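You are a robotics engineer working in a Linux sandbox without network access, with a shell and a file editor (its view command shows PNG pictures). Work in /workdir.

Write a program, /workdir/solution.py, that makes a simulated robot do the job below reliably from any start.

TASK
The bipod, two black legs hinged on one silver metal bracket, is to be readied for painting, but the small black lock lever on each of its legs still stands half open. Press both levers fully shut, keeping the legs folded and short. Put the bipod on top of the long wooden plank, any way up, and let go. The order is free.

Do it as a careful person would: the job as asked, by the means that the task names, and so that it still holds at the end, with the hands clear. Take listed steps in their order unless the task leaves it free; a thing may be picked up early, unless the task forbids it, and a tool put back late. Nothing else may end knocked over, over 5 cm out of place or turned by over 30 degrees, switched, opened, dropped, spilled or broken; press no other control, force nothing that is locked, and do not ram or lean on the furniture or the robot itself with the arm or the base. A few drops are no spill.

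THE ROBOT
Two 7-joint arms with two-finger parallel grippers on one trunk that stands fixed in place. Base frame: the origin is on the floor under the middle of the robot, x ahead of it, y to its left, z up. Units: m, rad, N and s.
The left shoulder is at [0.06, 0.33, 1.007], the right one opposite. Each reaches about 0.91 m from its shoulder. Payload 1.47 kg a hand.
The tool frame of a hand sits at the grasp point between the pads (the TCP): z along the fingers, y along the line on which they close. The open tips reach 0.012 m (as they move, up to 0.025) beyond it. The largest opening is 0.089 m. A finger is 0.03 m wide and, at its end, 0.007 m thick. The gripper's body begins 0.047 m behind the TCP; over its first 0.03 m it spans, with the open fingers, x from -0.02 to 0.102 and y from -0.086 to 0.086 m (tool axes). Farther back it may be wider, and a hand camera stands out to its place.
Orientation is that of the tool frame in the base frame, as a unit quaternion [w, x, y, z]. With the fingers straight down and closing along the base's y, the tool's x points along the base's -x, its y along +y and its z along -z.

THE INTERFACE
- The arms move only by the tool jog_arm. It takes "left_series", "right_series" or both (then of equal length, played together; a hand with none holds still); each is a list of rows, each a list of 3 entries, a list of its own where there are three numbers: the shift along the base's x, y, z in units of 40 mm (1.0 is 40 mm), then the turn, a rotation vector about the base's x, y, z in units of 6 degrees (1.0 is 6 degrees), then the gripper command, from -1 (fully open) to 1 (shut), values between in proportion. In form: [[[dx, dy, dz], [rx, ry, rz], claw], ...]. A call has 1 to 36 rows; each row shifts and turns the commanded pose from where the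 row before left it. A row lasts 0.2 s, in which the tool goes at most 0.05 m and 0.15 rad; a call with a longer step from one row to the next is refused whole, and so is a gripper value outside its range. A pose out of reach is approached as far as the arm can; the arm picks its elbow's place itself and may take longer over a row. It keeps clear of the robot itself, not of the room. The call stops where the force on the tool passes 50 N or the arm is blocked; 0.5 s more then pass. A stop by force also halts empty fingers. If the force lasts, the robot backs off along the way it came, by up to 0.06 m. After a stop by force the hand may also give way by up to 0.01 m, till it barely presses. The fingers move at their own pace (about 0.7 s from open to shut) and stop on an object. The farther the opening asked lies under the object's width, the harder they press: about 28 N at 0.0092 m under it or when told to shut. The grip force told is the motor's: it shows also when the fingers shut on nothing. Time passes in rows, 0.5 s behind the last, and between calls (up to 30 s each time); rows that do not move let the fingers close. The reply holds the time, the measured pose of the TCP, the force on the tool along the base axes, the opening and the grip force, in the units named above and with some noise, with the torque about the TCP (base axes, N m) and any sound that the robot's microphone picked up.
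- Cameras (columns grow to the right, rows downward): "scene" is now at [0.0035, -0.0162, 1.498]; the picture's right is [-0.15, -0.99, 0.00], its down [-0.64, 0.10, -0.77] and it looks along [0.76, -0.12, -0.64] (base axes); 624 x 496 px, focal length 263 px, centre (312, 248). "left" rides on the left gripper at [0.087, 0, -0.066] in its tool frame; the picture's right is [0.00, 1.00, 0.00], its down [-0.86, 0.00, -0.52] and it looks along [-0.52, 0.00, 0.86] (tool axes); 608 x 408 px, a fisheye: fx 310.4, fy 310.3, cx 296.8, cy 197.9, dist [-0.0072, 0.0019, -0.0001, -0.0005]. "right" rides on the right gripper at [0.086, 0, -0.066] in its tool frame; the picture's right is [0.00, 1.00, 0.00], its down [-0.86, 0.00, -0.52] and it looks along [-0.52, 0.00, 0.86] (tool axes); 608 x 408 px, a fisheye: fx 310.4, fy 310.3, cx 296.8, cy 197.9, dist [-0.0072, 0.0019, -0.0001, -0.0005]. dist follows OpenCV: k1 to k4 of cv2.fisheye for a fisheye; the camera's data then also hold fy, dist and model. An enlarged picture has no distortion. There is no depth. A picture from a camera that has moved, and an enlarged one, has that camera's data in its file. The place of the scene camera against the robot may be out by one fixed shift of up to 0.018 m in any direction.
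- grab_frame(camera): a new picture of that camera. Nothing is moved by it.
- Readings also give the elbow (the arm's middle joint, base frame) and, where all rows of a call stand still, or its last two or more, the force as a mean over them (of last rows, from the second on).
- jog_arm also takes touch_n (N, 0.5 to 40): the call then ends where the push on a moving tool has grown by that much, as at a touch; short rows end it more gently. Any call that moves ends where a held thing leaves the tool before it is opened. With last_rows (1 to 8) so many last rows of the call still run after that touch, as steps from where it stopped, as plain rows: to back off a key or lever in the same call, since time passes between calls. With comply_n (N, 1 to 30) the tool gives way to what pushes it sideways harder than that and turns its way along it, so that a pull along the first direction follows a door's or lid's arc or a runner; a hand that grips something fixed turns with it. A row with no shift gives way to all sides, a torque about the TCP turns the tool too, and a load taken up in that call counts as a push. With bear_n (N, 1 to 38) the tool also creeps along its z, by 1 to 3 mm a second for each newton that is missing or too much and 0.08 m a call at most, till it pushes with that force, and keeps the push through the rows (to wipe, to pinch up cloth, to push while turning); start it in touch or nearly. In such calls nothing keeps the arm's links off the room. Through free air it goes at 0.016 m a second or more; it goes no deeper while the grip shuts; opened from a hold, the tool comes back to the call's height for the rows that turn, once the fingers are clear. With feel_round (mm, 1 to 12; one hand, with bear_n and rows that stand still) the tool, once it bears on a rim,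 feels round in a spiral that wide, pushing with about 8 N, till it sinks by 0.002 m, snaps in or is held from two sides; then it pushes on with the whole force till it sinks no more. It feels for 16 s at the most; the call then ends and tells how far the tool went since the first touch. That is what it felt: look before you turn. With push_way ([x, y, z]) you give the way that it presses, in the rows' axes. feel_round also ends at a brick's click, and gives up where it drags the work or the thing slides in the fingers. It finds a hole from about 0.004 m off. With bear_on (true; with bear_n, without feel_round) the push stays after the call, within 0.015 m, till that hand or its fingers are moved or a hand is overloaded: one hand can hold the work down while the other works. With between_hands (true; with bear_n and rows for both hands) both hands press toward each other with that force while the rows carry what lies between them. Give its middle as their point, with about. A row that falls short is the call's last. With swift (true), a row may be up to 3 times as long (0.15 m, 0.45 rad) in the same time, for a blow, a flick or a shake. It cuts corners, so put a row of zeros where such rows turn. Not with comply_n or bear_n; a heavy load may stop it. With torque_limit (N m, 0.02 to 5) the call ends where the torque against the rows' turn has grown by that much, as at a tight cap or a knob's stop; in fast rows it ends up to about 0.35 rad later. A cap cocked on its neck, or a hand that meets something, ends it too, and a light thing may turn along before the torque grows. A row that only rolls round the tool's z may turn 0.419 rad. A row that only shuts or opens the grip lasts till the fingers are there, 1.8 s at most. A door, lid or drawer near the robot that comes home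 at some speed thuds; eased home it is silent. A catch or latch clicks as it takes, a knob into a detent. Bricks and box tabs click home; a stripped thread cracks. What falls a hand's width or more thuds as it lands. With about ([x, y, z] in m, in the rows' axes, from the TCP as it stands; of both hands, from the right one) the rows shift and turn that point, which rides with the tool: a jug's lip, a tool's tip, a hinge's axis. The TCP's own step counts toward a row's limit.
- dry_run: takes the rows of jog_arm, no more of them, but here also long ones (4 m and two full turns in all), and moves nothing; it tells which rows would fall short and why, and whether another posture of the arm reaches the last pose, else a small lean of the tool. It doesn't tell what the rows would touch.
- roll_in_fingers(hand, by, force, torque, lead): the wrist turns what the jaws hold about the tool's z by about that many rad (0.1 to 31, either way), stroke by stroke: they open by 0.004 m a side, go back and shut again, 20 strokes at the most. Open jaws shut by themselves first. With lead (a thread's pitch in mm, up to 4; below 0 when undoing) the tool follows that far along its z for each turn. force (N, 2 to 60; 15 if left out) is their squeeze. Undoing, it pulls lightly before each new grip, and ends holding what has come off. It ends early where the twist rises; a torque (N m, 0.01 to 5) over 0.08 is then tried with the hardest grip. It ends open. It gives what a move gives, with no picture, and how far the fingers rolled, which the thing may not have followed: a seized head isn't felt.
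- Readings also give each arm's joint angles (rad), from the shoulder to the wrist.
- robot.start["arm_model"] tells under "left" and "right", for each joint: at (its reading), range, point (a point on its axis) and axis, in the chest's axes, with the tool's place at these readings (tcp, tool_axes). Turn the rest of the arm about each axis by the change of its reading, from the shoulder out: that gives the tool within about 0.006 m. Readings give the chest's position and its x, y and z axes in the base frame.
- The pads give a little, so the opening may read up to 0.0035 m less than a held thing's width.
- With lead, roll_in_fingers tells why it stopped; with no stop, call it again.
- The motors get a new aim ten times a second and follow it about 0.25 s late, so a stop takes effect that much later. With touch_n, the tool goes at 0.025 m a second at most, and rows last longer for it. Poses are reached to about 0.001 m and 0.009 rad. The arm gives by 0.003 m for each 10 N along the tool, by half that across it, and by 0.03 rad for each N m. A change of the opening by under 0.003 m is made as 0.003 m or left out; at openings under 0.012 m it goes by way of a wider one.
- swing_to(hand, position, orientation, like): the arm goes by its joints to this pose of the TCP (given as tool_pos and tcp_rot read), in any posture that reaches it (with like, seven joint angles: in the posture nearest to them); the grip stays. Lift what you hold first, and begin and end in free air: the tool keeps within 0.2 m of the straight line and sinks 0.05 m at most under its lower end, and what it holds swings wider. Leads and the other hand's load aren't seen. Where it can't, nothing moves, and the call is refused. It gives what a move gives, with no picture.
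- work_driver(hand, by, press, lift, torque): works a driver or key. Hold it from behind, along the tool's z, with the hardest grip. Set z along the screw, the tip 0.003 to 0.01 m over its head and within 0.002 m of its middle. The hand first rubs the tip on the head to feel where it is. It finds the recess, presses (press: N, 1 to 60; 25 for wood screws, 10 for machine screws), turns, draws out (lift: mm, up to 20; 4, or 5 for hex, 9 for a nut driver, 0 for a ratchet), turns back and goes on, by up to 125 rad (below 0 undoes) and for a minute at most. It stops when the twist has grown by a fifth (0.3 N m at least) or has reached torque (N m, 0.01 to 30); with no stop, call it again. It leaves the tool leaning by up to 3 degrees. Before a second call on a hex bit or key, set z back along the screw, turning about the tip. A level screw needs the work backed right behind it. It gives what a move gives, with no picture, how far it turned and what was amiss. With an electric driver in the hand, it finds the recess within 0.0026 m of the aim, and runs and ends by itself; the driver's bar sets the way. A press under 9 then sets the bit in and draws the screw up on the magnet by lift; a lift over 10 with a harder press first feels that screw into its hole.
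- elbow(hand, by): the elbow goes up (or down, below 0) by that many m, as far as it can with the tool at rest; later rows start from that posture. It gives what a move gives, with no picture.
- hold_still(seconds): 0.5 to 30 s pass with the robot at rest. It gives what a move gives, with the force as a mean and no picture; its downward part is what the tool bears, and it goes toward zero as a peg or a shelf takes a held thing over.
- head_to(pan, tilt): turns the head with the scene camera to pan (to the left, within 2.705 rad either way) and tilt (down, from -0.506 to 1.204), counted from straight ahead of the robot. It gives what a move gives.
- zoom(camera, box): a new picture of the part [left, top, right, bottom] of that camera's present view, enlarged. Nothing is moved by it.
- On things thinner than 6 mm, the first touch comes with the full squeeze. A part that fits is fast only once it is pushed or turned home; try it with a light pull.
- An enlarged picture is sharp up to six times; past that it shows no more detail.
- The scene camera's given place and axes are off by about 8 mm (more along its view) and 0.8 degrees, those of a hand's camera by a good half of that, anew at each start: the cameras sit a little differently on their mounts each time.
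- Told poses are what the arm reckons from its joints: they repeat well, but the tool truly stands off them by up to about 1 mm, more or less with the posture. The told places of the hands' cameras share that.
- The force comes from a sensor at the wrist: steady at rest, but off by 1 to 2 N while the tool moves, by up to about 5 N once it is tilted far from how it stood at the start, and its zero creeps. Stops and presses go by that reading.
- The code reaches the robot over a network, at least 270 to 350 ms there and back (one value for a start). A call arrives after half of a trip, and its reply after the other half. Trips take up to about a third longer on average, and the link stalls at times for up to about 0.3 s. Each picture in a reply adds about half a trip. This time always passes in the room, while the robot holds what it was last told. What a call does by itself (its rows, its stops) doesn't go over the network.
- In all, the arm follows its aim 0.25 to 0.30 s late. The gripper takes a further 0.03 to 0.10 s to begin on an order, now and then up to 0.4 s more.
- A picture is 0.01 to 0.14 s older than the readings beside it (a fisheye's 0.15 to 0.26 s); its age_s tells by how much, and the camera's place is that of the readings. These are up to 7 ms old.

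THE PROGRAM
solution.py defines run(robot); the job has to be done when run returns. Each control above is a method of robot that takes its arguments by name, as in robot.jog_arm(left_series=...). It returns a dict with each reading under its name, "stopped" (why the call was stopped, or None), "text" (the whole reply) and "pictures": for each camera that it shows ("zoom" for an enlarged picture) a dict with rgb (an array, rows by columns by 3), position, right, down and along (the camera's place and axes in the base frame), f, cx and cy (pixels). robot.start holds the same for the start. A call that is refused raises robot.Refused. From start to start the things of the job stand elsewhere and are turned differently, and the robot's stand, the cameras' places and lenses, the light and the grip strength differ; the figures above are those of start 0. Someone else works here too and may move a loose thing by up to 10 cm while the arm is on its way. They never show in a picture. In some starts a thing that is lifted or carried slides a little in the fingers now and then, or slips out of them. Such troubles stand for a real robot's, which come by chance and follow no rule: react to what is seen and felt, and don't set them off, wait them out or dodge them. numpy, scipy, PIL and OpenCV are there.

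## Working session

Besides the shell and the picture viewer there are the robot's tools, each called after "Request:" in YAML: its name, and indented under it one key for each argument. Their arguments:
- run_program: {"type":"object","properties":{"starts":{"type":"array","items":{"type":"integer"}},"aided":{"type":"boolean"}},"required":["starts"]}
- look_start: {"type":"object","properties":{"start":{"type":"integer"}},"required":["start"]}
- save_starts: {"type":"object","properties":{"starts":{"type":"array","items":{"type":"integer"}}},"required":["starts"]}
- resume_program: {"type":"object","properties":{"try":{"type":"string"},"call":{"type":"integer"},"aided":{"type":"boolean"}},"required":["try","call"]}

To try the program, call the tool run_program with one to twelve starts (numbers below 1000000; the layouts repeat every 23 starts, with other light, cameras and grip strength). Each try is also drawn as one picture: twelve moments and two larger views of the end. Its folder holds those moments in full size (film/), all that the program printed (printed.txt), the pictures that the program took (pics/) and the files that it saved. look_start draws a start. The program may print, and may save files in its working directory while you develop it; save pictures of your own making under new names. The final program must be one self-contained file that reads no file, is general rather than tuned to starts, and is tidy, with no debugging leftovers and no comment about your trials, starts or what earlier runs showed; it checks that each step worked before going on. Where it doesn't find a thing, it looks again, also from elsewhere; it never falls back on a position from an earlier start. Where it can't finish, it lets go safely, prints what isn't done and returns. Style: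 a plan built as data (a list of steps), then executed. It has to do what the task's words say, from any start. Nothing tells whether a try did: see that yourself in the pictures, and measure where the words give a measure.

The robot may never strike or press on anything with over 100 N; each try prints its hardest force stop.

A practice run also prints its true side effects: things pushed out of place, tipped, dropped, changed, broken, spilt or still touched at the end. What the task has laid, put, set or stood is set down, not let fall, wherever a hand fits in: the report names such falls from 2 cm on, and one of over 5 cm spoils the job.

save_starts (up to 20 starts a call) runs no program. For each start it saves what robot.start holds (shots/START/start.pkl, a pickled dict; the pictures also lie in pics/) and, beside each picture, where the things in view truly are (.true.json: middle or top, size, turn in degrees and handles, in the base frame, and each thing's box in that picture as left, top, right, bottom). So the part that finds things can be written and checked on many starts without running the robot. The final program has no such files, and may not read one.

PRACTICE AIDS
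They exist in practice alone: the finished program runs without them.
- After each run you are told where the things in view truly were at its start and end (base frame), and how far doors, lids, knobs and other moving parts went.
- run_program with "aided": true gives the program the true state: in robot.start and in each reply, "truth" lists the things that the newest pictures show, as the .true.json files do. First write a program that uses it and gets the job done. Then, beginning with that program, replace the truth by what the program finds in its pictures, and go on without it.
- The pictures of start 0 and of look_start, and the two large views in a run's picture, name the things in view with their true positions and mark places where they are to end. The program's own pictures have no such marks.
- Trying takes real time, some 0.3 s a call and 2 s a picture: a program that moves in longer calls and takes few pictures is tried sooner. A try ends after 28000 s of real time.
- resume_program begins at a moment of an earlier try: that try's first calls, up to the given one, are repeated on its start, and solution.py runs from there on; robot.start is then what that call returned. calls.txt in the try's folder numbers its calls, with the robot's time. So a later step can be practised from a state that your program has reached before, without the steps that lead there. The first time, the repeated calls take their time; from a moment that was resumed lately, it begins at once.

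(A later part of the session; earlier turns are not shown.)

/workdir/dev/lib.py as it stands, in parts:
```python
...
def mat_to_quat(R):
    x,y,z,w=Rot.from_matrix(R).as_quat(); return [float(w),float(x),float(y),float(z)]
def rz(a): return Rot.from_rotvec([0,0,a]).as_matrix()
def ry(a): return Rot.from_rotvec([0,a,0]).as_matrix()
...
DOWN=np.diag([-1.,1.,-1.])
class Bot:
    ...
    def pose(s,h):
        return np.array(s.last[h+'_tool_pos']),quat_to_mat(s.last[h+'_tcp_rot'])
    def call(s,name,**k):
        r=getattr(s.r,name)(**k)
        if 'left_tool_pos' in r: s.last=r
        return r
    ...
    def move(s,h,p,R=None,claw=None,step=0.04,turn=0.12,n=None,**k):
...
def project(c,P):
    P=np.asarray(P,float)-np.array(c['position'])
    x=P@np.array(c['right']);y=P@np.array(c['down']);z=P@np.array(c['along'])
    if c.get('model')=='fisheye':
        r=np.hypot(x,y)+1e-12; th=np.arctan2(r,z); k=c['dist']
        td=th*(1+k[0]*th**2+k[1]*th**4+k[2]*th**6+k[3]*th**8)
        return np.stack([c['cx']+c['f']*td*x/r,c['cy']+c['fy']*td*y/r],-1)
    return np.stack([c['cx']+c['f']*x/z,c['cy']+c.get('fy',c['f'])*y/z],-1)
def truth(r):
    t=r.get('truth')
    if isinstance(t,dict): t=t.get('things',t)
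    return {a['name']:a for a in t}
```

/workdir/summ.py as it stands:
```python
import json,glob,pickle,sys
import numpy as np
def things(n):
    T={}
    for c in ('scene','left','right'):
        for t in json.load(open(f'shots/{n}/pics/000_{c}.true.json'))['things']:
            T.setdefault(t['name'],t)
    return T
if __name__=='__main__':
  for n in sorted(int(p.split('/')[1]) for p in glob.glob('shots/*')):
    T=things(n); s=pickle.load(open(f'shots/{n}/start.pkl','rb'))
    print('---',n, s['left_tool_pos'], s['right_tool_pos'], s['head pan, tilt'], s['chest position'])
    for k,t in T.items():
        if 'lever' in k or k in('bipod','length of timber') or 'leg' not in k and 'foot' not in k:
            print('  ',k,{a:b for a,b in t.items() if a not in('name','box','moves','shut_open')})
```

Request:
run_program:
  starts: [0]
  aided: true

```text
start 0: the program ran to its end; ended at 16 s after 12 calls; force stops 0; side effects: none; picture: runs/002_start0/film.png
truly, at the start (base frame, m): left leg lock lever middle [0.657, 0.269, 0.825], turned to 45.0 degrees (shut 0.0, open 80.0); right leg lock lever middle [0.67, 0.23, 0.833], turned to 45.0 degrees (shut 0.0, open 80.0); bipod middle [0.761, 0.29, 0.82], turned 25.0 degrees; length of timber middle [0.582, -0.166, 0.819], turned -67.0 degrees; left swivel foot middle [0.62, 0.24, 0.813], turned to -7.7 degrees (shut -32.0, open 32.0); right swivel foot middle [0.628, 0.212, 0.815], turned to 26.5 degrees (shut -32.0, open 32.0); left inner leg tube middle [0.688, 0.271, 0.814], slid to -0.0 (shut 0.0, open 0.085); right inner leg tube middle [0.694, 0.245, 0.816], slid to -0.0 (shut 0.0, open 0.085); left bipod leg middle [0.695, 0.274, 0.814], turned to -0.1 degrees (shut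 0.0, open 90.0); right bipod leg middle [0.702, 0.249, 0.817], turned to -0.1 degrees (shut 0.0, open 90.0)
truly, at the end (base frame, m): left leg lock lever middle [0.657, 0.269, 0.825], turned to 45.0 degrees (shut 0.0, open 80.0); right leg lock lever middle [0.67, 0.23, 0.833], turned to 45.0 degrees (shut 0.0, open 80.0); bipod middle [0.761, 0.29, 0.82], turned 25.0 degrees; length of timber middle [0.582, -0.166, 0.819], turned -67.0 degrees; right ball joint middle [0.631, 0.214, 0.817], turned to -0.6 degrees (shut -30.0, open 30.0); right inner leg tube middle [0.694, 0.245, 0.816], slid to -0.0 (shut 0.0, open 0.085); left swivel foot middle [0.62, 0.24, 0.813], turned to -7.7 degrees (shut -32.0, open 32.0); right swivel foot middle [0.628, 0.212, 0.815], turned to 26.5 degrees (shut -32.0, open 32.0); left inner leg tube middle [0.688, 0.271, 0.814], slid to -0.0 (shut 0.0, open 0.085); right bipod leg middle [0.702, 0.249, 0.817], turned to -0.1 degrees (shut 0.0, open 90.0); left bipod leg middle [0.695, 0.274, 0.814], turned to -0.1 degrees (shut 0.0, open 90.0); gold screw point middle [0.763, 0.285, 0.817], slid to -0.0 (shut 0.0, open 0.007); silver screw point middle [0.765, 0.292, 0.819], slid to 0.0063 (shut 0.0, open 0.007); silver pivot screw middle [0.759, 0.304, 0.815], turned to 1620.0 degrees (shut 0.0, open 1720.0); spare rubber foot middle [0.8, 0.435, 0.808], turned -90.0 degrees; spare rubber foot middle [0.785, 0.475, 0.808], turned -50.0 degrees
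truly, parts that move: left leg lock lever turns from 0 (shut) to 80 (open) degrees: 45 at the start, 45 to 45 on the way, 45 at the end; right leg lock lever turns from 0 (shut) to 80 (open) degrees: 45 at the start, 45 to 45 on the way, 45 at the end; left swivel foot turns from -32 (shut) to 32 (open) degrees: -7.7 at the start, -7.7 to -7.7 on the way, -7.7 at the end; right swivel foot turns from -32 (shut) to 32 (open) degrees: 26.5 at the start, 26.5 to 26.5 on the way, 26.5 at the end; left inner leg tube slides from 0 (shut) to 85 (open) mm: -0 at the start, -0 to -0 on the way, -0 at the end; right inner leg tube slides from 0 (shut) to 85 (open) mm: -0 at the start, -0 to -0 on the way, -0 at the end; left bipod leg turns from 0 (shut) to 90 (open) degrees: -0.1 at the start, -0.1 to -0.1 on the way, -0.1 at the end; right bipod leg turns from 0 (shut) to 90 (open) degrees: -0.1 at the start, -0.1 to -0.1 on the way, -0.1 at the end
 0.0888
left_finger_force: 0.1
left_joint angles: [0.923, 0.26, -0.703, 2.101, -0.223, 0.517, -2.262]
left_elbow: [0.1563, 0.2599, 1.28]
right_tool_pos: [0.3853, -0.0695, 1.1011]
right_tcp_rot: [0.0, 0.001, 1.0, 0.0]
right_contact_force: [-0.3, -0.2, -0.1]
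right_moment: [0.0, -0.02, 0.0]
right_grip_width: 0.0888
right_finger_force: 0.1
right_joint angles: [0.672, -0.202, 0.003, 1.873, 0.0, 1.471, -2.466]
right_elbow: [0.0541, -0.3352, 1.3051]
left joints allow a turn about the tool's z of: [0.873, -6.283]
chest position: [-0.0001, -0.0002, 1.0071]
chest axes: [[1.0, 0.0, 0.0001], [0.0, 1.0, 0.0001], [-0.0001, -0.0001, 1.0]]
head pan, tilt: [-0.152, 0.698]
dict_keys([])
dict_keys(['stopped', 'text', 'taken', 'truth', 'pictures'])
3.67 times; it has an f, cx and cy of its own
{'position': array([0.5242, 0.1789, 0.9309]), 'right': array([-0.4237,  0.9058,  0.0038]), 'down': array([0.5089, 0.2347, 0.8282]), 'along': array([ 0.7493,  0.3528, -0.5605]), 'f': 1140.7, 'cx': 303.1, 'cy': 303.3, 'age_s': 0.22, 'rgb': (608, 608, 3)}
move left [0.6594 0.2549 0.9216] got [0.6533 0.2496 0.92  ] rot err 0.244 F [-0.3, -0.3, -0.1] w 0.0888 None
time: 14.6
left_tool_pos: [0.6533, 0.2496, 0.92]
left_tcp_rot: [0.038, 0.356, 0.934, 0.008]
left_contact_force: [-0.3, -0.3, -0.1]
left_moment: [0.04, -0.04, 0.0]
left_grip_width: 0.0888
left_finger_force: 0.0
left_joint angles: [-0.761, 1.468, 1.871, 1.552, -1.517, 1.808, -3.061]
left_elbow: [0.3041, 0.494, 1.0518]
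left hand out of reach, approached as far as the arm can: row 12 (row 12: joint 7 at its end (1 is at the shoulder); short by 0.004 m and 0.105 rad)
right_tool_pos: [0.3855, -0.0697, 1.101]
right_tcp_rot: [0.0, 0.001, 1.0, 0.0]
right_contact_force: [-0.3, -0.2, 0.0]
right_moment: [0.03, -0.03, 0.0]
right_grip_width: 0.0888
right_finger_force: 0.0
right_joint angles: [0.67, -0.204, 0.003, 1.873, 0.0, 1.471, -2.466]
right_elbow: [0.0541, -0.3352, 1.3051]
left joints allow a turn about the tool's z of: [0.0, -6.109]
chest position: [0.0, -0.0002, 1.0071]
chest axes: [[1.0, 0.0001, 0.0], [-0.0001, 1.0, 0.0], [0.0, 0.0, 1.0]]
head pan, tilt: [-0.152, 0.698]
dict_keys([])
dict_keys(['stopped', 'text', 'taken', 'truth', 'pictures'])
1.78 times; it has an f, cx and cy of its own
{'position': array([0.5842, 0.3077, 0.9794]), 'right': array([0.6647, 0.7459, 0.0434]), 'down': array([ 0.5966, -0.5648,  0.5701]), 'along': array([ 0.4498, -0.3531, -0.8204]), 'f': 551.4, 'cx': 300.8, 'cy': 320.0, 'age_s': 0.227, 'rgb': (608, 608, 3)}
```

```bash
cd /workdir; ls -R runs/002_start0; head -c 2500 runs/002_start0/printed.txt; grep -E "^move|allow" runs/002_start0/printed.txt; cat runs/002_start0/calls.txt
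```

```text
runs/002_start0:
calls.txt
film
film.png
pics
printed.txt
solution.py

runs/002_start0/film:
00_0s.png
01_0s.png
02_7s.png
03_7s.png
04_7s.png
05_7s.png
06_15s.png
07_15s.png
08_15s.png
09_15s.png
10_16s.png
11_16s.png

runs/002_start0/pics:
000_left.json
000_left.png
000_right.json
000_right.png
000_scene.json
000_scene.png
002_left.json
002_left.png
003_zoom.json
003_zoom.png
006_left.json
006_left.png
007_zoom.json
007_zoom.png
009_left.json
009_left.png
010_zoom.json
010_zoom.png
013_left.json
013_left.png
014_zoom.json
014_zoom.png
[{'name': 'left leg lock lever', 'centre': [0.657, 0.269, 0.825], 'handles': [[0.658, 0.264, 0.833]], 'moves': 'turns', 'axis': [-0.91, -0.41, -0.02], 'pivot': [0.656, 0.27, 0.823], 'now': 45.0, 'shut_open': [0.0, 80.0]}, {'name': 'right leg lock lever', 'centre': [0.67, 0.23, 0.833], 'handles': [[0.672, 0.224, 0.834]], 'moves': 'turns', 'axis': [-0.9, -0.44, 0.01], 'pivot': [0.667, 0.235, 0.83], 'now': 45.0, 'shut_open': [0.0, 80.0]}, {'name': 'bipod', 'centre': [0.761, 0.29, 0.82], 'size': [0.056, 0.053, 0.04], 'yaw': 25.0, 'tilt': 0, 'foot_top_z': [0.8, 0.84]}, {'name': 'length of timber', 'centre': [0.582, -0.166, 0.819], 'size': [0.38, 0.089, 0.038], 'yaw': -67.0, 'tilt': 0, 'foot_top_z': [0.8, 0.838]}, {'name': 'left swivel foot', 'centre': [0.62, 0.24, 0.813], 'moves': 'turns', 'axis': [0.56, -0.83, 0.0], 'pivot': [0.623, 0.242, 0.813], 'now': -7.7, 'shut_open': [-32.0, 32.0]}, {'name': 'right swivel foot', 'centre': [0.628, 0.212, 0.815], 'moves': 'turns', 'axis': [0.43, -0.9, 0.0], 'pivot': [0.631, 0.214, 0.817], 'now': 26.5, 'shut_open': [-32.0, 32.0]}, {'name': 'left inner leg tube', 'centre': [0.688, 0.271, 0.814], 'handles': [[0.64, 0.25, 0.813]], 'moves': 'slides', 'axis': [-0.91, -0.41, -0.02], 'now': -0.0, 'shut_open':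 [0.0, 0.085]}, {'name': 'right inner leg tube', 'centre': [0.694, 0.245, 0.816], 'handles': [[0.648, 0.222, 0.817]], 'moves': 'slides', 'axis': [-0.9, -0.44, 0.01], 'now': -0.0, 'shut_open': [0.0, 0.085]}, {'name': 'left bipod leg', 'centre': [0.695, 0.274, 0.814], 'handles': [[0.709, 0.281, 0.814]], 'moves': 'turns', 'axis': [-0.41, 0.88, -0.26], 'pivot': [0.76, 0.303, 0.815], 'now': -0.1, 'shut_open': [0.0, 90.0]}, {'name': 'right bipod leg', 'centre': [0.702, 0.249, 0.817], 'handles': [[0.716, 0.255, 0.816]], 'moves': 'turns', 'axis': [-0.4, 0.88, 0.26], 'pivot': [0.765, 0.279, 0.815], 'now': -0.1, 'shut_open': [0.0, 90.0]}]
move left [0.7384 0.2794 0.9186] got [0.654  0.2782 0.9539] rot err 0.158 F [-0.3, -0.2, -0.1] w 0.0888 None
time: 3.6
left_tool_pos: [0.654, 0.2782, 0.9539]
left_tcp_rot: [-0.203, -0.162, 0.965, -0.046]
left_contact_force: [-0.3, -0.2, -0.1]
left_moment: [0.02, -0.02, 0.01]
left_grip_width: 0.0888
left_finger_force: 0.0
left_joint angles: [0.087, 1.07, -0.339, 0.435, 0.45, 2.053, -2.819]
left_elbow: [0.3411, 0.3231, 1.1039]
left hand out of reach, approached as far as the arm can: row 8 (row 8: the arm is stretched; short by 0.012 m and 0.017 rad)
right_tool_pos: [0.3855, -0.0695, 1.1011]
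right_tcp_romove left [0.7384 0.2794 0.9186] got [0.654  0.2782 0.9539] rot err 0.158 F [-0.3, -0.2, -0.1] w 0.0888 None
left joints allow a turn about the tool's z of: [0.175, -5.934]
move left [0.665  0.2452 0.9045] got [0.6647 0.2461 0.9046] rot err 0.005 F [-0.1, 0.2, -0.1] w 0.0888 None
left joints allow a turn about the tool's z of: [0.349, -6.109]
move left [0.6196 0.224  0.9078] got [0.6186 0.2247 0.9077] rot err 0.003 F [0.0, -0.2, 0.2] w 0.0888 None
left joints allow a turn about the tool's z of: [0.873, -6.283]
move left [0.6594 0.2549 0.9216] got [0.6533 0.2496 0.92  ] rot err 0.244 F [-0.3, -0.3, -0.1] w 0.0888 None
left joints allow a turn about the tool's z of: [0.0, -6.109]
1 3.6 s jog_arm
2 4.0 s grab_frame
3 4.5 s zoom
4 7.2 s jog_arm
5 7.6 s grab_frame
6 8.1 s zoom
7 10.0 s jog_arm
8 10.4 s grab_frame
9 10.9 s zoom
10 14.6 s jog_arm
11 15.0 s grab_frame
12 15.6 s zoom
```

```bash
cd /workdir; cat > mont.py <<'E'
import sys
from PIL import Image
out=sys.argv[1]; cols=int(sys.argv[2]); ims=[Image.open(p).convert('RGB') for p in sys.argv[3:]]
w=max(i.width for i in ims); h=max(i.height for i in ims); rows=-(-len(ims)//cols)
W=Image.new('RGB',(w*cols,h*rows))
for k,i in enumerate(ims): W.paste(i,(w*(k%cols),h*(k//cols)))
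W.save(out)
E
python3 mont.py pics/a.png 2 runs/002_start0/pics/*zoom.png
```

```text
(no output)
```

View /workdir/pics/a.png

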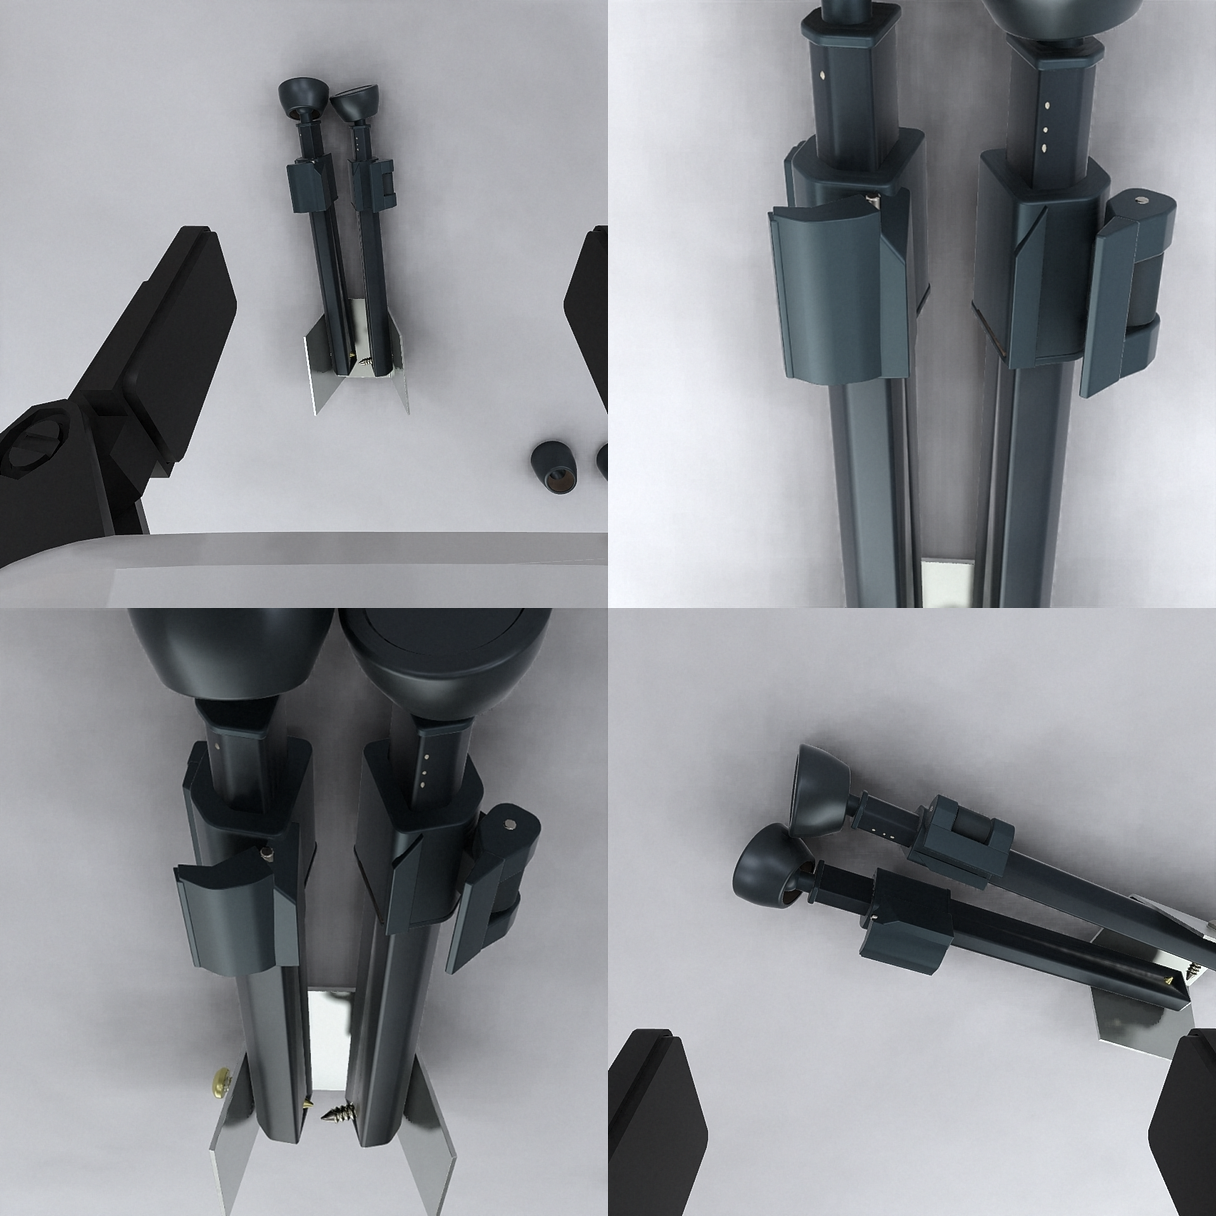

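```bash
cd /workdir; cat > dev/loc.py <<'E'
import sys; sys.path.insert(0,'/workdir'); sys.path.insert(0,'/workdir/dev')
from summ import *; from lib import *
acc={}
for n in range(12):
    T=things(n)
    if 'left leg lock lever' not in T: continue
    c=np.array(T['bipod']['centre']); 
    m=(np.array(T['left leg lock lever']['pivot'])+np.array(T['right leg lock lever']['pivot']))/2
    yaw=np.radians(T['bipod']['yaw']); B=rz(yaw); o=np.array([c[0],c[1],0.8])
    for k,t in T.items():
        if 'leg' in k or 'foot' in k:
            for f in('centre','pivot','handles'):
                if f in t: acc.setdefault((k,f),[]).append(B.T@(np.array(t[f]).ravel()-o)*1000)
            if 'axis' in t: acc.setdefault((k,'axis'),[]).append(B.T@np.array(t['axis'])*100)
            if 'now' in t: acc.setdefault((k,'now'),[]).append([t['now']])
for k,v in acc.items(): print(k,np.round(np.mean(v,0),1),np.round(np.std(v,0),1),len(v))
E
python3 dev/loc.py
```

```text
('left leg lock lever', 'centre') [-103.8   23.9   25. ] [0.3 0.8 0. ] 11
('left leg lock lever', 'pivot') [-103.8   25.5   23. ] [0.3 0.8 0. ] 11
('left leg lock lever', 'handles') [-104.2   19.3   33. ] [0.3 0.8 0. ] 11
('left leg lock lever', 'axis') [-99.9   1.4  -2. ] [0.2 0.5 0. ] 11
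('left leg lock lever', 'now') [45.] [0.] 11
('right leg lock lever', 'centre') [-108.2  -16.7   33. ] [0.2 0.7 0. ] 11
('right leg lock lever', 'pivot') [-108.4  -11.    30. ] [0.2 0.7 0. ] 11
('right leg lock lever', 'handles') [-108.1  -23.    34. ] [0.4 0.7 0. ] 11
('right leg lock lever', 'axis') [-100.1   -2.3    1. ] [0.2 0.6 0. ] 11
('right leg lock lever', 'now') [45.] [0.] 11
('left swivel foot', 'centre') [-149.6   13.3   13. ] [0.4 0.8 0. ] 7
('left swivel foot', 'pivot') [-145.2   14.    13. ] [0.2 0.5 0. ] 7
('left swivel foot', 'axis') [ 16.  -98.5   0. ] [0.5 0.3 0. ] 7
('left swivel foot', 'now') [-7.7] [0.] 7
('right swivel foot', 'centre') [-153.8  -15.3   15. ] [0.2 0.9 0. ] 7
('right swivel foot', 'pivot') [-149.9  -15.2   17. ] [0.2 0.7 0. ] 7
('right swivel foot', 'axis') [  1.2 -99.9   0. ] [0.6 0.3 0. ] 7
('right swivel foot', 'now') [26.5] [0.] 7
('left inner leg tube', 'centre') [-74.4  12.8  14. ] [0.4 0.4 0. ] 6
('left inner leg tube', 'handles') [-126.9   13.9   13. ] [0.4 0.6 0. ] 6
('left inner leg tube', 'axis') [-99.8   1.4  -2. ] [0.1 0.5 0. ] 6
('left inner leg tube', 'now') [0.] [0.] 6
('right inner leg tube', 'centre') [-79.2 -13.3  16. ] [0.4 0.4 0. ] 7
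('right inner leg tube', 'handles') [-131.5  -14.7   17. ] [0.4 0.6 0. ] 7
('right inner leg tube', 'axis') [-100.1   -2.3    1. ] [0.2 0.6 0. ] 7
('right inner leg tube', 'now') [0.] [0.] 7
('left bipod leg', 'centre') [-66.3  12.9  14. ] [0.3 0.5 0. ] 7
('left bipod leg', 'pivot') [ 4.1 11.8 15. ] [0.3 0.3 0. ] 7
('left bipod leg', 'handles') [-50.9  12.7  14. ] [0.2 0.5 0. ] 7
('left bipod leg', 'axis') [  0.1  96.9 -26. ] [0.4 0.1 0. ] 7
('left bipod leg', 'now') [-0.1] [0.] 7
('right bipod leg', 'centre') [-70.4 -12.8  17. ] [0.3 0.6 0. ] 9
('right bipod leg', 'pivot') [ -0.6 -11.7  15. ] [0.4 0.3 0. ] 9
('right bipod leg', 'handles') [-55.7 -13.1  16. ] [0.3 0.6 0. ] 9
('right bipod leg', 'axis') [ 0.  96.8 26. ] [0.6 0.3 0. ] 9
('right bipod leg', 'now') [-0.1] [0.] 9
('spare rubber foot', 'centre') [ -24.9 -116.8    8. ] [100.2 150.2   0. ] 3
```

```bash
cd /workdir; cat >> dev/lib.py <<'E'

class Kin:
    def __init__(s,start,h):
        m=start['arm_model'][h]
        C=np.array(start['chest axes']).T; c=np.array(start['chest position'])
        s.at=np.array(m['at']); s.rng=np.array(m['range'])
        s.pt=np.array(m['point'])@C.T+c; s.ax=np.array(m['axis'])@C.T; s.ax/=np.linalg.norm(s.ax,axis=1)[:,None]
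        s.tcp=C@np.array(m['tcp'])+c; s.R=Rot.from_matrix(C@np.array(m['tool_axes']).T).as_matrix()
    def fk(s,q):
        Rs=Rot.from_rotvec(s.ax*(np.array(q)-s.at)[:,None]).as_matrix()
        R=np.eye(3); t=np.zeros(3); P=[];A=[]
        for i in range(7):
            P.append(R@s.pt[i]+t); A.append(R@s.ax[i])
            t=t+R@(s.pt[i]-Rs[i]@s.pt[i]); R=R@Rs[i]
        return R@s.tcp+t,R@s.R,np.array(P),np.array(A)
    def ik(s,p,R,q0,it=60,margin=0.05):
        q=np.array(q0,float)
        for _ in range(it):
            p1,R1,P,A=s.fk(q)
            e=np.r_[p-p1,0.25*Rot.from_matrix(R@R1.T).as_rotvec()]
            if np.linalg.norm(e)<2e-4: break
            J=np.r_[np.cross(A,p1-P).T,0.25*A.T]
            dq=J.T@np.linalg.solve(J@J.T+2e-4*np.eye(6),e)
            dq*=min(1,0.3/np.abs(dq).max())
            q=np.clip(q+dq,s.rng[:,0]+margin,s.rng[:,1]-margin)
        return q,np.linalg.norm(e)
E
cat > dev/k1.py <<'E'
import sys; sys.path.insert(0,'/workdir/dev')
from lib import *
np.set_printoptions(precision=3,suppress=True,linewidth=150)
for n in range(12):
    s=pickle.load(open(f'shots/{n}/start.pkl','rb'))
    print(n,s['left_joint angles'],s['right_joint angles'])
s=pickle.load(open('shots/0/start.pkl','rb'))
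for h in('left','right'):
    K=Kin(s,h)
    p,R,P,A=K.fk(np.zeros(7)); print(p,R,P,A,sep='\n')
K=Kin(s,'left')
print(K.fk([-0.761, 1.468, 1.871, 1.552, -1.517, 1.808, -3.061])[0],[0.6533, 0.2496, 0.92])
for tilt in (0,10,20,30,40,50,60):
  for z in (0.83,0.86,0.95):
    q=K.at
    for x in np.arange(0.5,1.05,0.01):
        q,e=K.ik(np.array([x,0.33,z]),ry(-np.radians(tilt))@DOWN,q)
        if e>1e-3: break
    print(tilt,z,round(x-0.01,2),q)
E
python3 dev/k1.py
```

```text
0 [1.14, -0.754, -0.642, 2.199, -0.421, 1.585, -2.503] [0.672, -0.202, 0.003, 1.873, 0.0, 1.471, -2.466]
1 [1.124, -0.44, -0.932, 2.002, -0.354, 1.424, -2.848] [0.384, 0.014, 0.082, 1.848, 0.0, 1.281, -2.677]
2 [1.41, -0.887, -0.735, 2.14, -0.555, 1.717, -2.339] [0.454, -0.061, 0.091, 1.894, 0.005, 1.309, -2.599]
3 [-1.005, -0.403, 0.82, 2.108, 0.3, 1.328, 2.841] [1.019, -0.358, -0.339, 1.916, -0.119, 1.564, -2.44]
4 [-1.36, -0.419, 0.864, 2.053, 0.321, 1.377, 2.538] [0.768, 0.061, 0.065, 1.518, -0.003, 1.562, -2.309]
5 [1.066, -0.442, -0.394, 2.058, -0.166, 1.497, -2.423] [1.497, -0.646, -0.86, 1.871, -0.478, 1.71, -2.464]
6 [1.155, -0.782, -0.653, 2.22, -0.442, 1.587, -2.491] [0.674, -0.201, 0.002, 1.854, 0.0, 1.491, -2.466]
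7 [1.391, -0.983, -0.709, 2.182, -0.585, 1.772, -2.325] [0.534, -0.079, 0.002, 1.885, 0.0, 1.333, -2.606]
8 [0.942, -0.384, -0.29, 1.943, -0.108, 1.571, -2.468] [1.45, -0.374, -0.869, 2.063, -0.291, 1.337, -2.457]
9 [1.477, -0.651, -0.826, 2.053, -0.463, 1.567, -2.372] [0.923, -0.168, -0.41, 2.039, -0.068, 1.257, -2.602]
10 [-1.18, -0.499, 0.632, 2.131, 0.291, 1.429, 2.492] [0.487, 0.049, 0.133, 1.595, -0.009, 1.497, -2.524]
11 [0.838, -0.531, -0.571, 2.178, -0.279, 1.426, -2.768] [0.122, 0.342, 0.55, 1.45, -0.178, 1.4, -2.464]
[-0.041  0.33   1.889]
[[-1. -0. -0.]
 [ 0. -1. -0.]
 [-0. -0.  1.]]
[[ 0.06   0.33   1.007]
 [ 0.06   0.33   1.007]
 [ 0.06   0.33   1.3  ]
 [ 0.113  0.33   1.3  ]
 [ 0.035  0.33   1.643]
 [ 0.035  0.33   1.643]
 [-0.041  0.33   1.74 ]]
[[ 0.  0. -1.]
 [ 0.  1.  0.]
 [ 0. -0. -1.]
 [ 0.  1.  0.]
 [ 0.  0. -1.]
 [ 0.  1.  0.]
 [ 0.  0. -1.]]
[-0.041 -0.33   1.889]
[[-1. -0. -0.]
 [ 0. -1. -0.]
 [-0. -0.  1.]]
[[ 0.06  -0.33   1.007]
 [ 0.06  -0.33   1.007]
 [ 0.06  -0.33   1.3  ]
 [ 0.112 -0.33   1.3  ]
 [ 0.035 -0.33   1.643]
 [ 0.035 -0.33   1.643]
 [-0.041 -0.33   1.74 ]]
[[ 0.  0.  1.]
 [ 0.  1.  0.]
 [ 0. -0.  1.]
 [ 0.  1. -0.]
 [ 0.  0.  1.]
 [ 0.  1. -0.]
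 [-0. -0.  1.]]
[0.653 0.249 0.92 ] [0.6533, 0.2496, 0.92]
0 0.83 0.78 [ 3.004 -1.278 -2.717  0.451 -0.41   1.437 -3.004]
0 0.86 0.77 [ 3.004 -1.269 -2.549  0.4   -0.563  1.53  -3.004]
0 0.95 0.75 [ 3.004 -1.126 -2.557  0.4   -0.526  1.667 -3.004]
10 0.83 0.82 [ 3.004 -1.332 -2.674  0.401 -0.474  1.266 -3.004]
10 0.86 0.82 [ 3.004 -1.258 -2.719  0.451 -0.42   1.283 -3.004]
10 0.95 0.8 [ 3.004 -1.145 -2.671  0.401 -0.443  1.448 -3.004]
20 0.83 0.86 [ 3.004 -1.366 -2.721  0.401 -0.449  1.051 -3.004]
20 0.86 0.86 [ 3.004 -1.299 -2.738  0.441 -0.424  1.076 -3.004]
20 0.95 0.84 [ 3.004 -1.195 -2.535  0.397 -0.598  1.261 -3.004]
30 0.83 0.89 [-0.072  1.407  0.353  0.4   -0.401  0.833 -3.004]
30 0.86 0.89 [ 3.004 -1.374 -2.623  0.397 -0.574  0.895 -3.004]
30 0.95 0.88 [ 3.004 -1.238 -2.59   0.397 -0.576  1.034 -3.004]
40 0.83 0.92 [ 3.004 -1.46  -2.781  0.405 -0.451  0.6   -3.004]
40 0.86 0.92 [ 3.004 -1.419 -2.76   0.398 -0.461  0.652 -3.004]
40 0.95 0.92 [ 3.004 -1.244 -2.819  0.465 -0.37   0.75  -3.004]
50 0.83 0.94 [ 3.004 -1.494 -2.905  0.445 -0.356  0.341 -3.004]
50 0.86 0.94 [ 3.004 -1.474 -2.791  0.404 -0.482  0.415 -2.993]
50 0.95 0.94 [ 3.004 -1.341 -2.774  0.397 -0.455  0.554 -3.004]
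60 0.83 0.94 [ 2.969 -1.836 -1.02   0.365 -2.434  0.477 -2.84 ]
60 0.86 0.95 [ 2.954 -1.854 -0.813  0.465 -2.603  0.584 -2.869]
60 0.95 0.95 [ 2.973 -1.52  -1.903  0.33  -1.51   0.484 -2.829]
```

```bash
cd /workdir; cat > dev/e2.py <<'E'
def run(robot):
    b=Bot(robot)
    T=truth(robot.start)
    c=np.array(T['bipod']['centre']); yaw=np.radians(T['bipod']['yaw'])
    B=rz(yaw); o=np.array([c[0],c[1],0.8])
    L=lambda x,y,z:o+B@np.array([x,y,z])
    h='left'
    K=Kin(robot.start,h)
    cam=np.array([0.087,0,-0.066]); al=np.array([-0.52,0,0.86]); al/=np.linalg.norm(al)
    def swing(p,R):
        best=None
        q0=np.array(b.last[h+'_joint angles'])
        for seed in (q0,[0,0.3,0,1.5,0,1.3,0],[0,0.3,0,1.5,0,1.3,2],[0,0.3,0,1.5,0,1.3,-2]):
            q,e=K.ik(p,R,seed,it=150)
            if e<1e-3: best=q;break
        if best is None: print('no ik',p); return False
        p0,R0=b.pose(h)
        if np.abs(best-q0).max()<0.9:
            b.move(h,p,R); return True
        b.move(h,p0+[-0.05,0,max(0,1.03-p0[2])])
        up=p+[-0.05,0,0.1]
        try: r=b.call('swing_to',hand=h,position=up.tolist(),orientation=mat_to_quat(R),like=best.tolist())
        except robot.Refused as e: print('refused',e); return False
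        print('swing',r['time'],r[h+'_joint angles'],np.round(best,2),r['stopped'])
        b.move(h,p,R); return True
    def view(target,R,dist,halves):
        p=target-R@(cam+al*dist)
        if not swing(p,R): return
        g=robot.grab_frame(camera=h)
        u=project(g['pictures'][h],target)
        for half in halves:
            z=robot.zoom(camera=h,box=[int(u[0]-half),int(u[1]-half),int(u[0]+half),int(u[1]+half)])
    t=L(-0.075,0,0.02)
    view(t,B@ry(np.radians(-42))@DOWN,0.235,[52])
    view(t,B@ry(np.radians(-15))@DOWN,0.2,[110])
    for a,tl in ((45,-10),(90,-10),(90,-35),(90,20),(135,0),(180,31),(180,10),(-135,0),(-90,10),(-90,-10),(-90,-35),(-45,-10)):
        print('view',a,tl)
        view(t,B@rz(np.radians(a))@ry(np.radians(tl))@DOWN,0.2 if tl>-30 else 0.22,[150])
E
cat dev/lib.py dev/e2.py > solution.py
```

```text
(no output)
```

Request:
run_program:
  starts: [11]
  aided: true

```text
start 11: the program ran to its end; ended at 65 s after 49 calls; force stops 0; side effects: none; picture: runs/003_start11/film.png
truly, at the start (base frame, m): left leg lock lever middle [0.641, 0.262, 0.825], turned to 45.0 degrees (shut 0.0, open 80.0); right leg lock lever middle [0.665, 0.229, 0.833], turned to 45.0 degrees (shut 0.0, open 80.0); bipod middle [0.734, 0.314, 0.82], turned 42.0 degrees; length of timber middle [0.744, 0.049, 0.819], turned -144.0 degrees; left swivel foot middle [0.614, 0.223, 0.813], turned to -7.7 degrees (shut -32.0, open 32.0); right swivel foot middle [0.63, 0.199, 0.815], turned to 26.5 degrees (shut -32.0, open 32.0); left inner leg tube middle [0.67, 0.273, 0.814], slid to -0.0 (shut 0.0, open 0.085); left bipod leg middle [0.676, 0.279, 0.814], turned to -0.1 degrees (shut 0.0, open 90.0); right inner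 leg tube middle [0.684, 0.251, 0.816], slid to -0.0 (shut 0.0, open 0.085); right bipod leg middle [0.69, 0.257, 0.817], turned to -0.1 degrees (shut 0.0, open 90.0); spare rubber foot middle [0.75, 0.435, 0.808], turned -90.0 degrees; spare rubber foot middle [0.735, 0.475, 0.808], turned -50.0 degrees
truly, at the end (base frame, m): left leg lock lever middle [0.641, 0.262, 0.825], turned to 45.0 degrees (shut 0.0, open 80.0); right leg lock lever middle [0.665, 0.229, 0.833], turned to 45.0 degrees (shut 0.0, open 80.0); bipod middle [0.734, 0.314, 0.82], turned 42.0 degrees; length of timber middle [0.744, 0.049, 0.819], turned -144.0 degrees; left inner leg tube middle [0.67, 0.273, 0.814], slid to -0.0 (shut 0.0, open 0.085); left bipod leg middle [0.676, 0.279, 0.814], turned to -0.1 degrees (shut 0.0, open 90.0); right inner leg tube middle [0.684, 0.251, 0.816], slid to -0.0 (shut 0.0, open 0.085); right bipod leg middle [0.69, 0.257, 0.817], turned to -0.1 degrees (shut 0.0, open 90.0); left swivel foot middle [0.614, 0.223, 0.813], turned to -7.7 degrees (shut -32.0, open 32.0); right ball joint middle [0.633, 0.202, 0.817], turned to -0.6 degrees (shut -30.0, open 30.0); right swivel foot middle [0.63, 0.199, 0.815], turned to 26.5 degrees (shut -32.0, open 32.0); gold screw point middle [0.738, 0.309, 0.817], slid to -0.0 (shut 0.0, open 0.007); silver screw point middle [0.737, 0.317, 0.819], slid to 0.0063 (shut 0.0, open 0.007); silver pivot screw middle [0.728, 0.326, 0.815], turned to 1620.0 degrees (shut 0.0, open 1720.0); spare rubber foot middle [0.75, 0.435, 0.808], turned -90.0 degrees; spare rubber foot middle [0.735, 0.475, 0.808], turned -50.0 degrees
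truly, parts that move: left leg lock lever turns from 0 (shut) to 80 (open) degrees: 45 at the start, 45 to 45 on the way, 45 at the end; right leg lock lever turns from 0 (shut) to 80 (open) degrees: 45 at the start, 45 to 45 on the way, 45 at the end; left swivel foot turns from -32 (shut) to 32 (open) degrees: -7.7 at the start, -7.7 to -7.7 on the way, -7.7 at the end; right swivel foot turns from -32 (shut) to 32 (open) degrees: 26.5 at the start, 26.5 to 26.5 on the way, 26.5 at the end; left inner leg tube slides from 0 (shut) to 85 (open) mm: -0 at the start, -0 to -0 on the way, -0 at the end; left bipod leg turns from 0 (shut) to 90 (open) degrees: -0.1 at the start, -0.1 to -0.1 on the way, -0.1 at the end; right inner leg tube slides from 0 (shut) to 85 (open) mm: -0 at the start, -0 to -0 on the way, -0 at the end; right bipod leg turns from 0 (shut) to 90 (open) degrees: -0.1 at the start, -0.1 to -0.1 on the way, -0.1 at the end
5 -0.29  2.1  -0.97  0.76 -1.23] None
move left [0.592  0.1861 0.8972] got [0.5926 0.186  0.8977] rot err 0.003 F [0.1, -0.2, 0.2] w 0.0887 None
move left [0.6462 0.235  0.9173] got [0.6459 0.2353 0.9172] rot err 0.003 F [0.1, -0.2, -0.3] w 0.0887 None
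view 45 -10
move left [0.6765 0.2294 0.9207] got [0.6767 0.2299 0.9202] rot err 0.004 F [0.1, -0.1, -0.5] w 0.0887 None
view 90 -10
move left [0.7013 0.2382 0.9207] got [0.7004 0.2375 0.9209] rot err 0.004 F [-0.3, -0.2, 0.2] w 0.0887 None
view 90 -35
no ik [0.73989491 0.1953673  0.90476003]
view 90 20
move left [0.6504 0.2375 1.03  ] got [0.6512 0.2383 1.0285] rot err 0.000 F [-0.1, -0.1, 0.3] w 0.0887 None
swing 22.2 [0.253, 0.091, -0.258, 1.854, 0.333, 0.988, -0.991] [ 0.12  0.34 -0.11  1.81  0.42  0.79 -1.09] None
move left [0.6646 0.279  0.9244] got [0.6645 0.2795 0.9246] rot err 0.006 F [-0.2, -0.3, -0.2] w 0.0887 None
view 135 0
move left [0.6145 0.2795 1.03  ] got [0.614  0.2795 1.0292] rot err 0.000 F [0.2, -0.5, 0.3] w 0.0887 None
swing 30.4 [0.539, 0.445, -0.569, 1.358, 0.234, 1.401, -0.079] [ 0.38  0.66 -0.4   1.29  0.25  1.25 -0.08] None
move left [0.6947 0.263  0.9251] got [0.6952 0.2631 0.9265] rot err 0.006 F [0.4, -1.0, 0.3] w 0.0887 None
view 180 31
move left [0.6452 0.2631 1.03  ] got [0.6446 0.2628 1.0294] rot err 0.005 F [-0.1, -0.3, 0.3] w 0.0887 None
swing 37.4 [1.44, 0.082, -1.141, 1.983, -0.506, 0.901, 1.318] [ 1.17  0.49 -0.99  1.96 -0.09  0.6   1.09] None
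move left [0.6485 0.237  0.9186] got [0.6488 0.2375 0.9187] rot err 0.005 F [-0.1, -0.1, 0.3] w 0.0887 None
view 180 10
move left [0.6768 0.2625 0.9264] got [0.6769 0.2616 0.9256] rot err 0.012 F [0.3, -0.5, 0.0] w 0.0887 None
view -135 0
move left [0.6791 0.2803 0.9251] got [0.6789 0.2813 0.9253] rot err 0.012 F [-0.1, -0.3, 0.0] w 0.0887 None
view -90 10
move left [0.6796 0.2623 0.9264] got [0.6793 0.2623 0.9268] rot err 0.007 F [-0.5, 0.0, 0.3] w 0.0887 None
view -90 -10
move left [0.6552 0.2894 0.9207] got [0.6556 0.2889 0.9213] rot err 0.005 F [0.2, -0.2, -0.2] w 0.0887 None
view -90 -35
move left [0.6166 0.3323 0.9048] got [0.617  0.3327 0.905 ] rot err 0.003 F [0.3, -0.2, -0.3] w 0.0887 None
view -45 -10
move left [0.567  0.3327 1.03  ] got [0.5671 0.3321 1.0302] rot err 0.002 F [0.8, -0.8, -0.5] w 0.0887 None
swing 62.2 [1.426, 0.384, -1.485, 1.84, 0.442, 1.117, 2.904] [ 0.96  0.51 -0.99  1.81  0.54  0.92  2.86] None
move left [0.6438 0.2656 0.9207] got [0.644  0.2663 0.9206] rot err 0.008 F [0.1, -0.7, 0.2] w 0.0887 None
```

```bash
cd /workdir; ls runs/003_start11/pics/*zoom.png | wc -l; python3 mont.py pics/a.png 3 $(ls runs/003_start11/pics/*zoom.png | head -6);  python3 mont.py pics/b.png 3 $(ls runs/003_start11/pics/*zoom.png | tail -7 | head -6)
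```

```text
13
```

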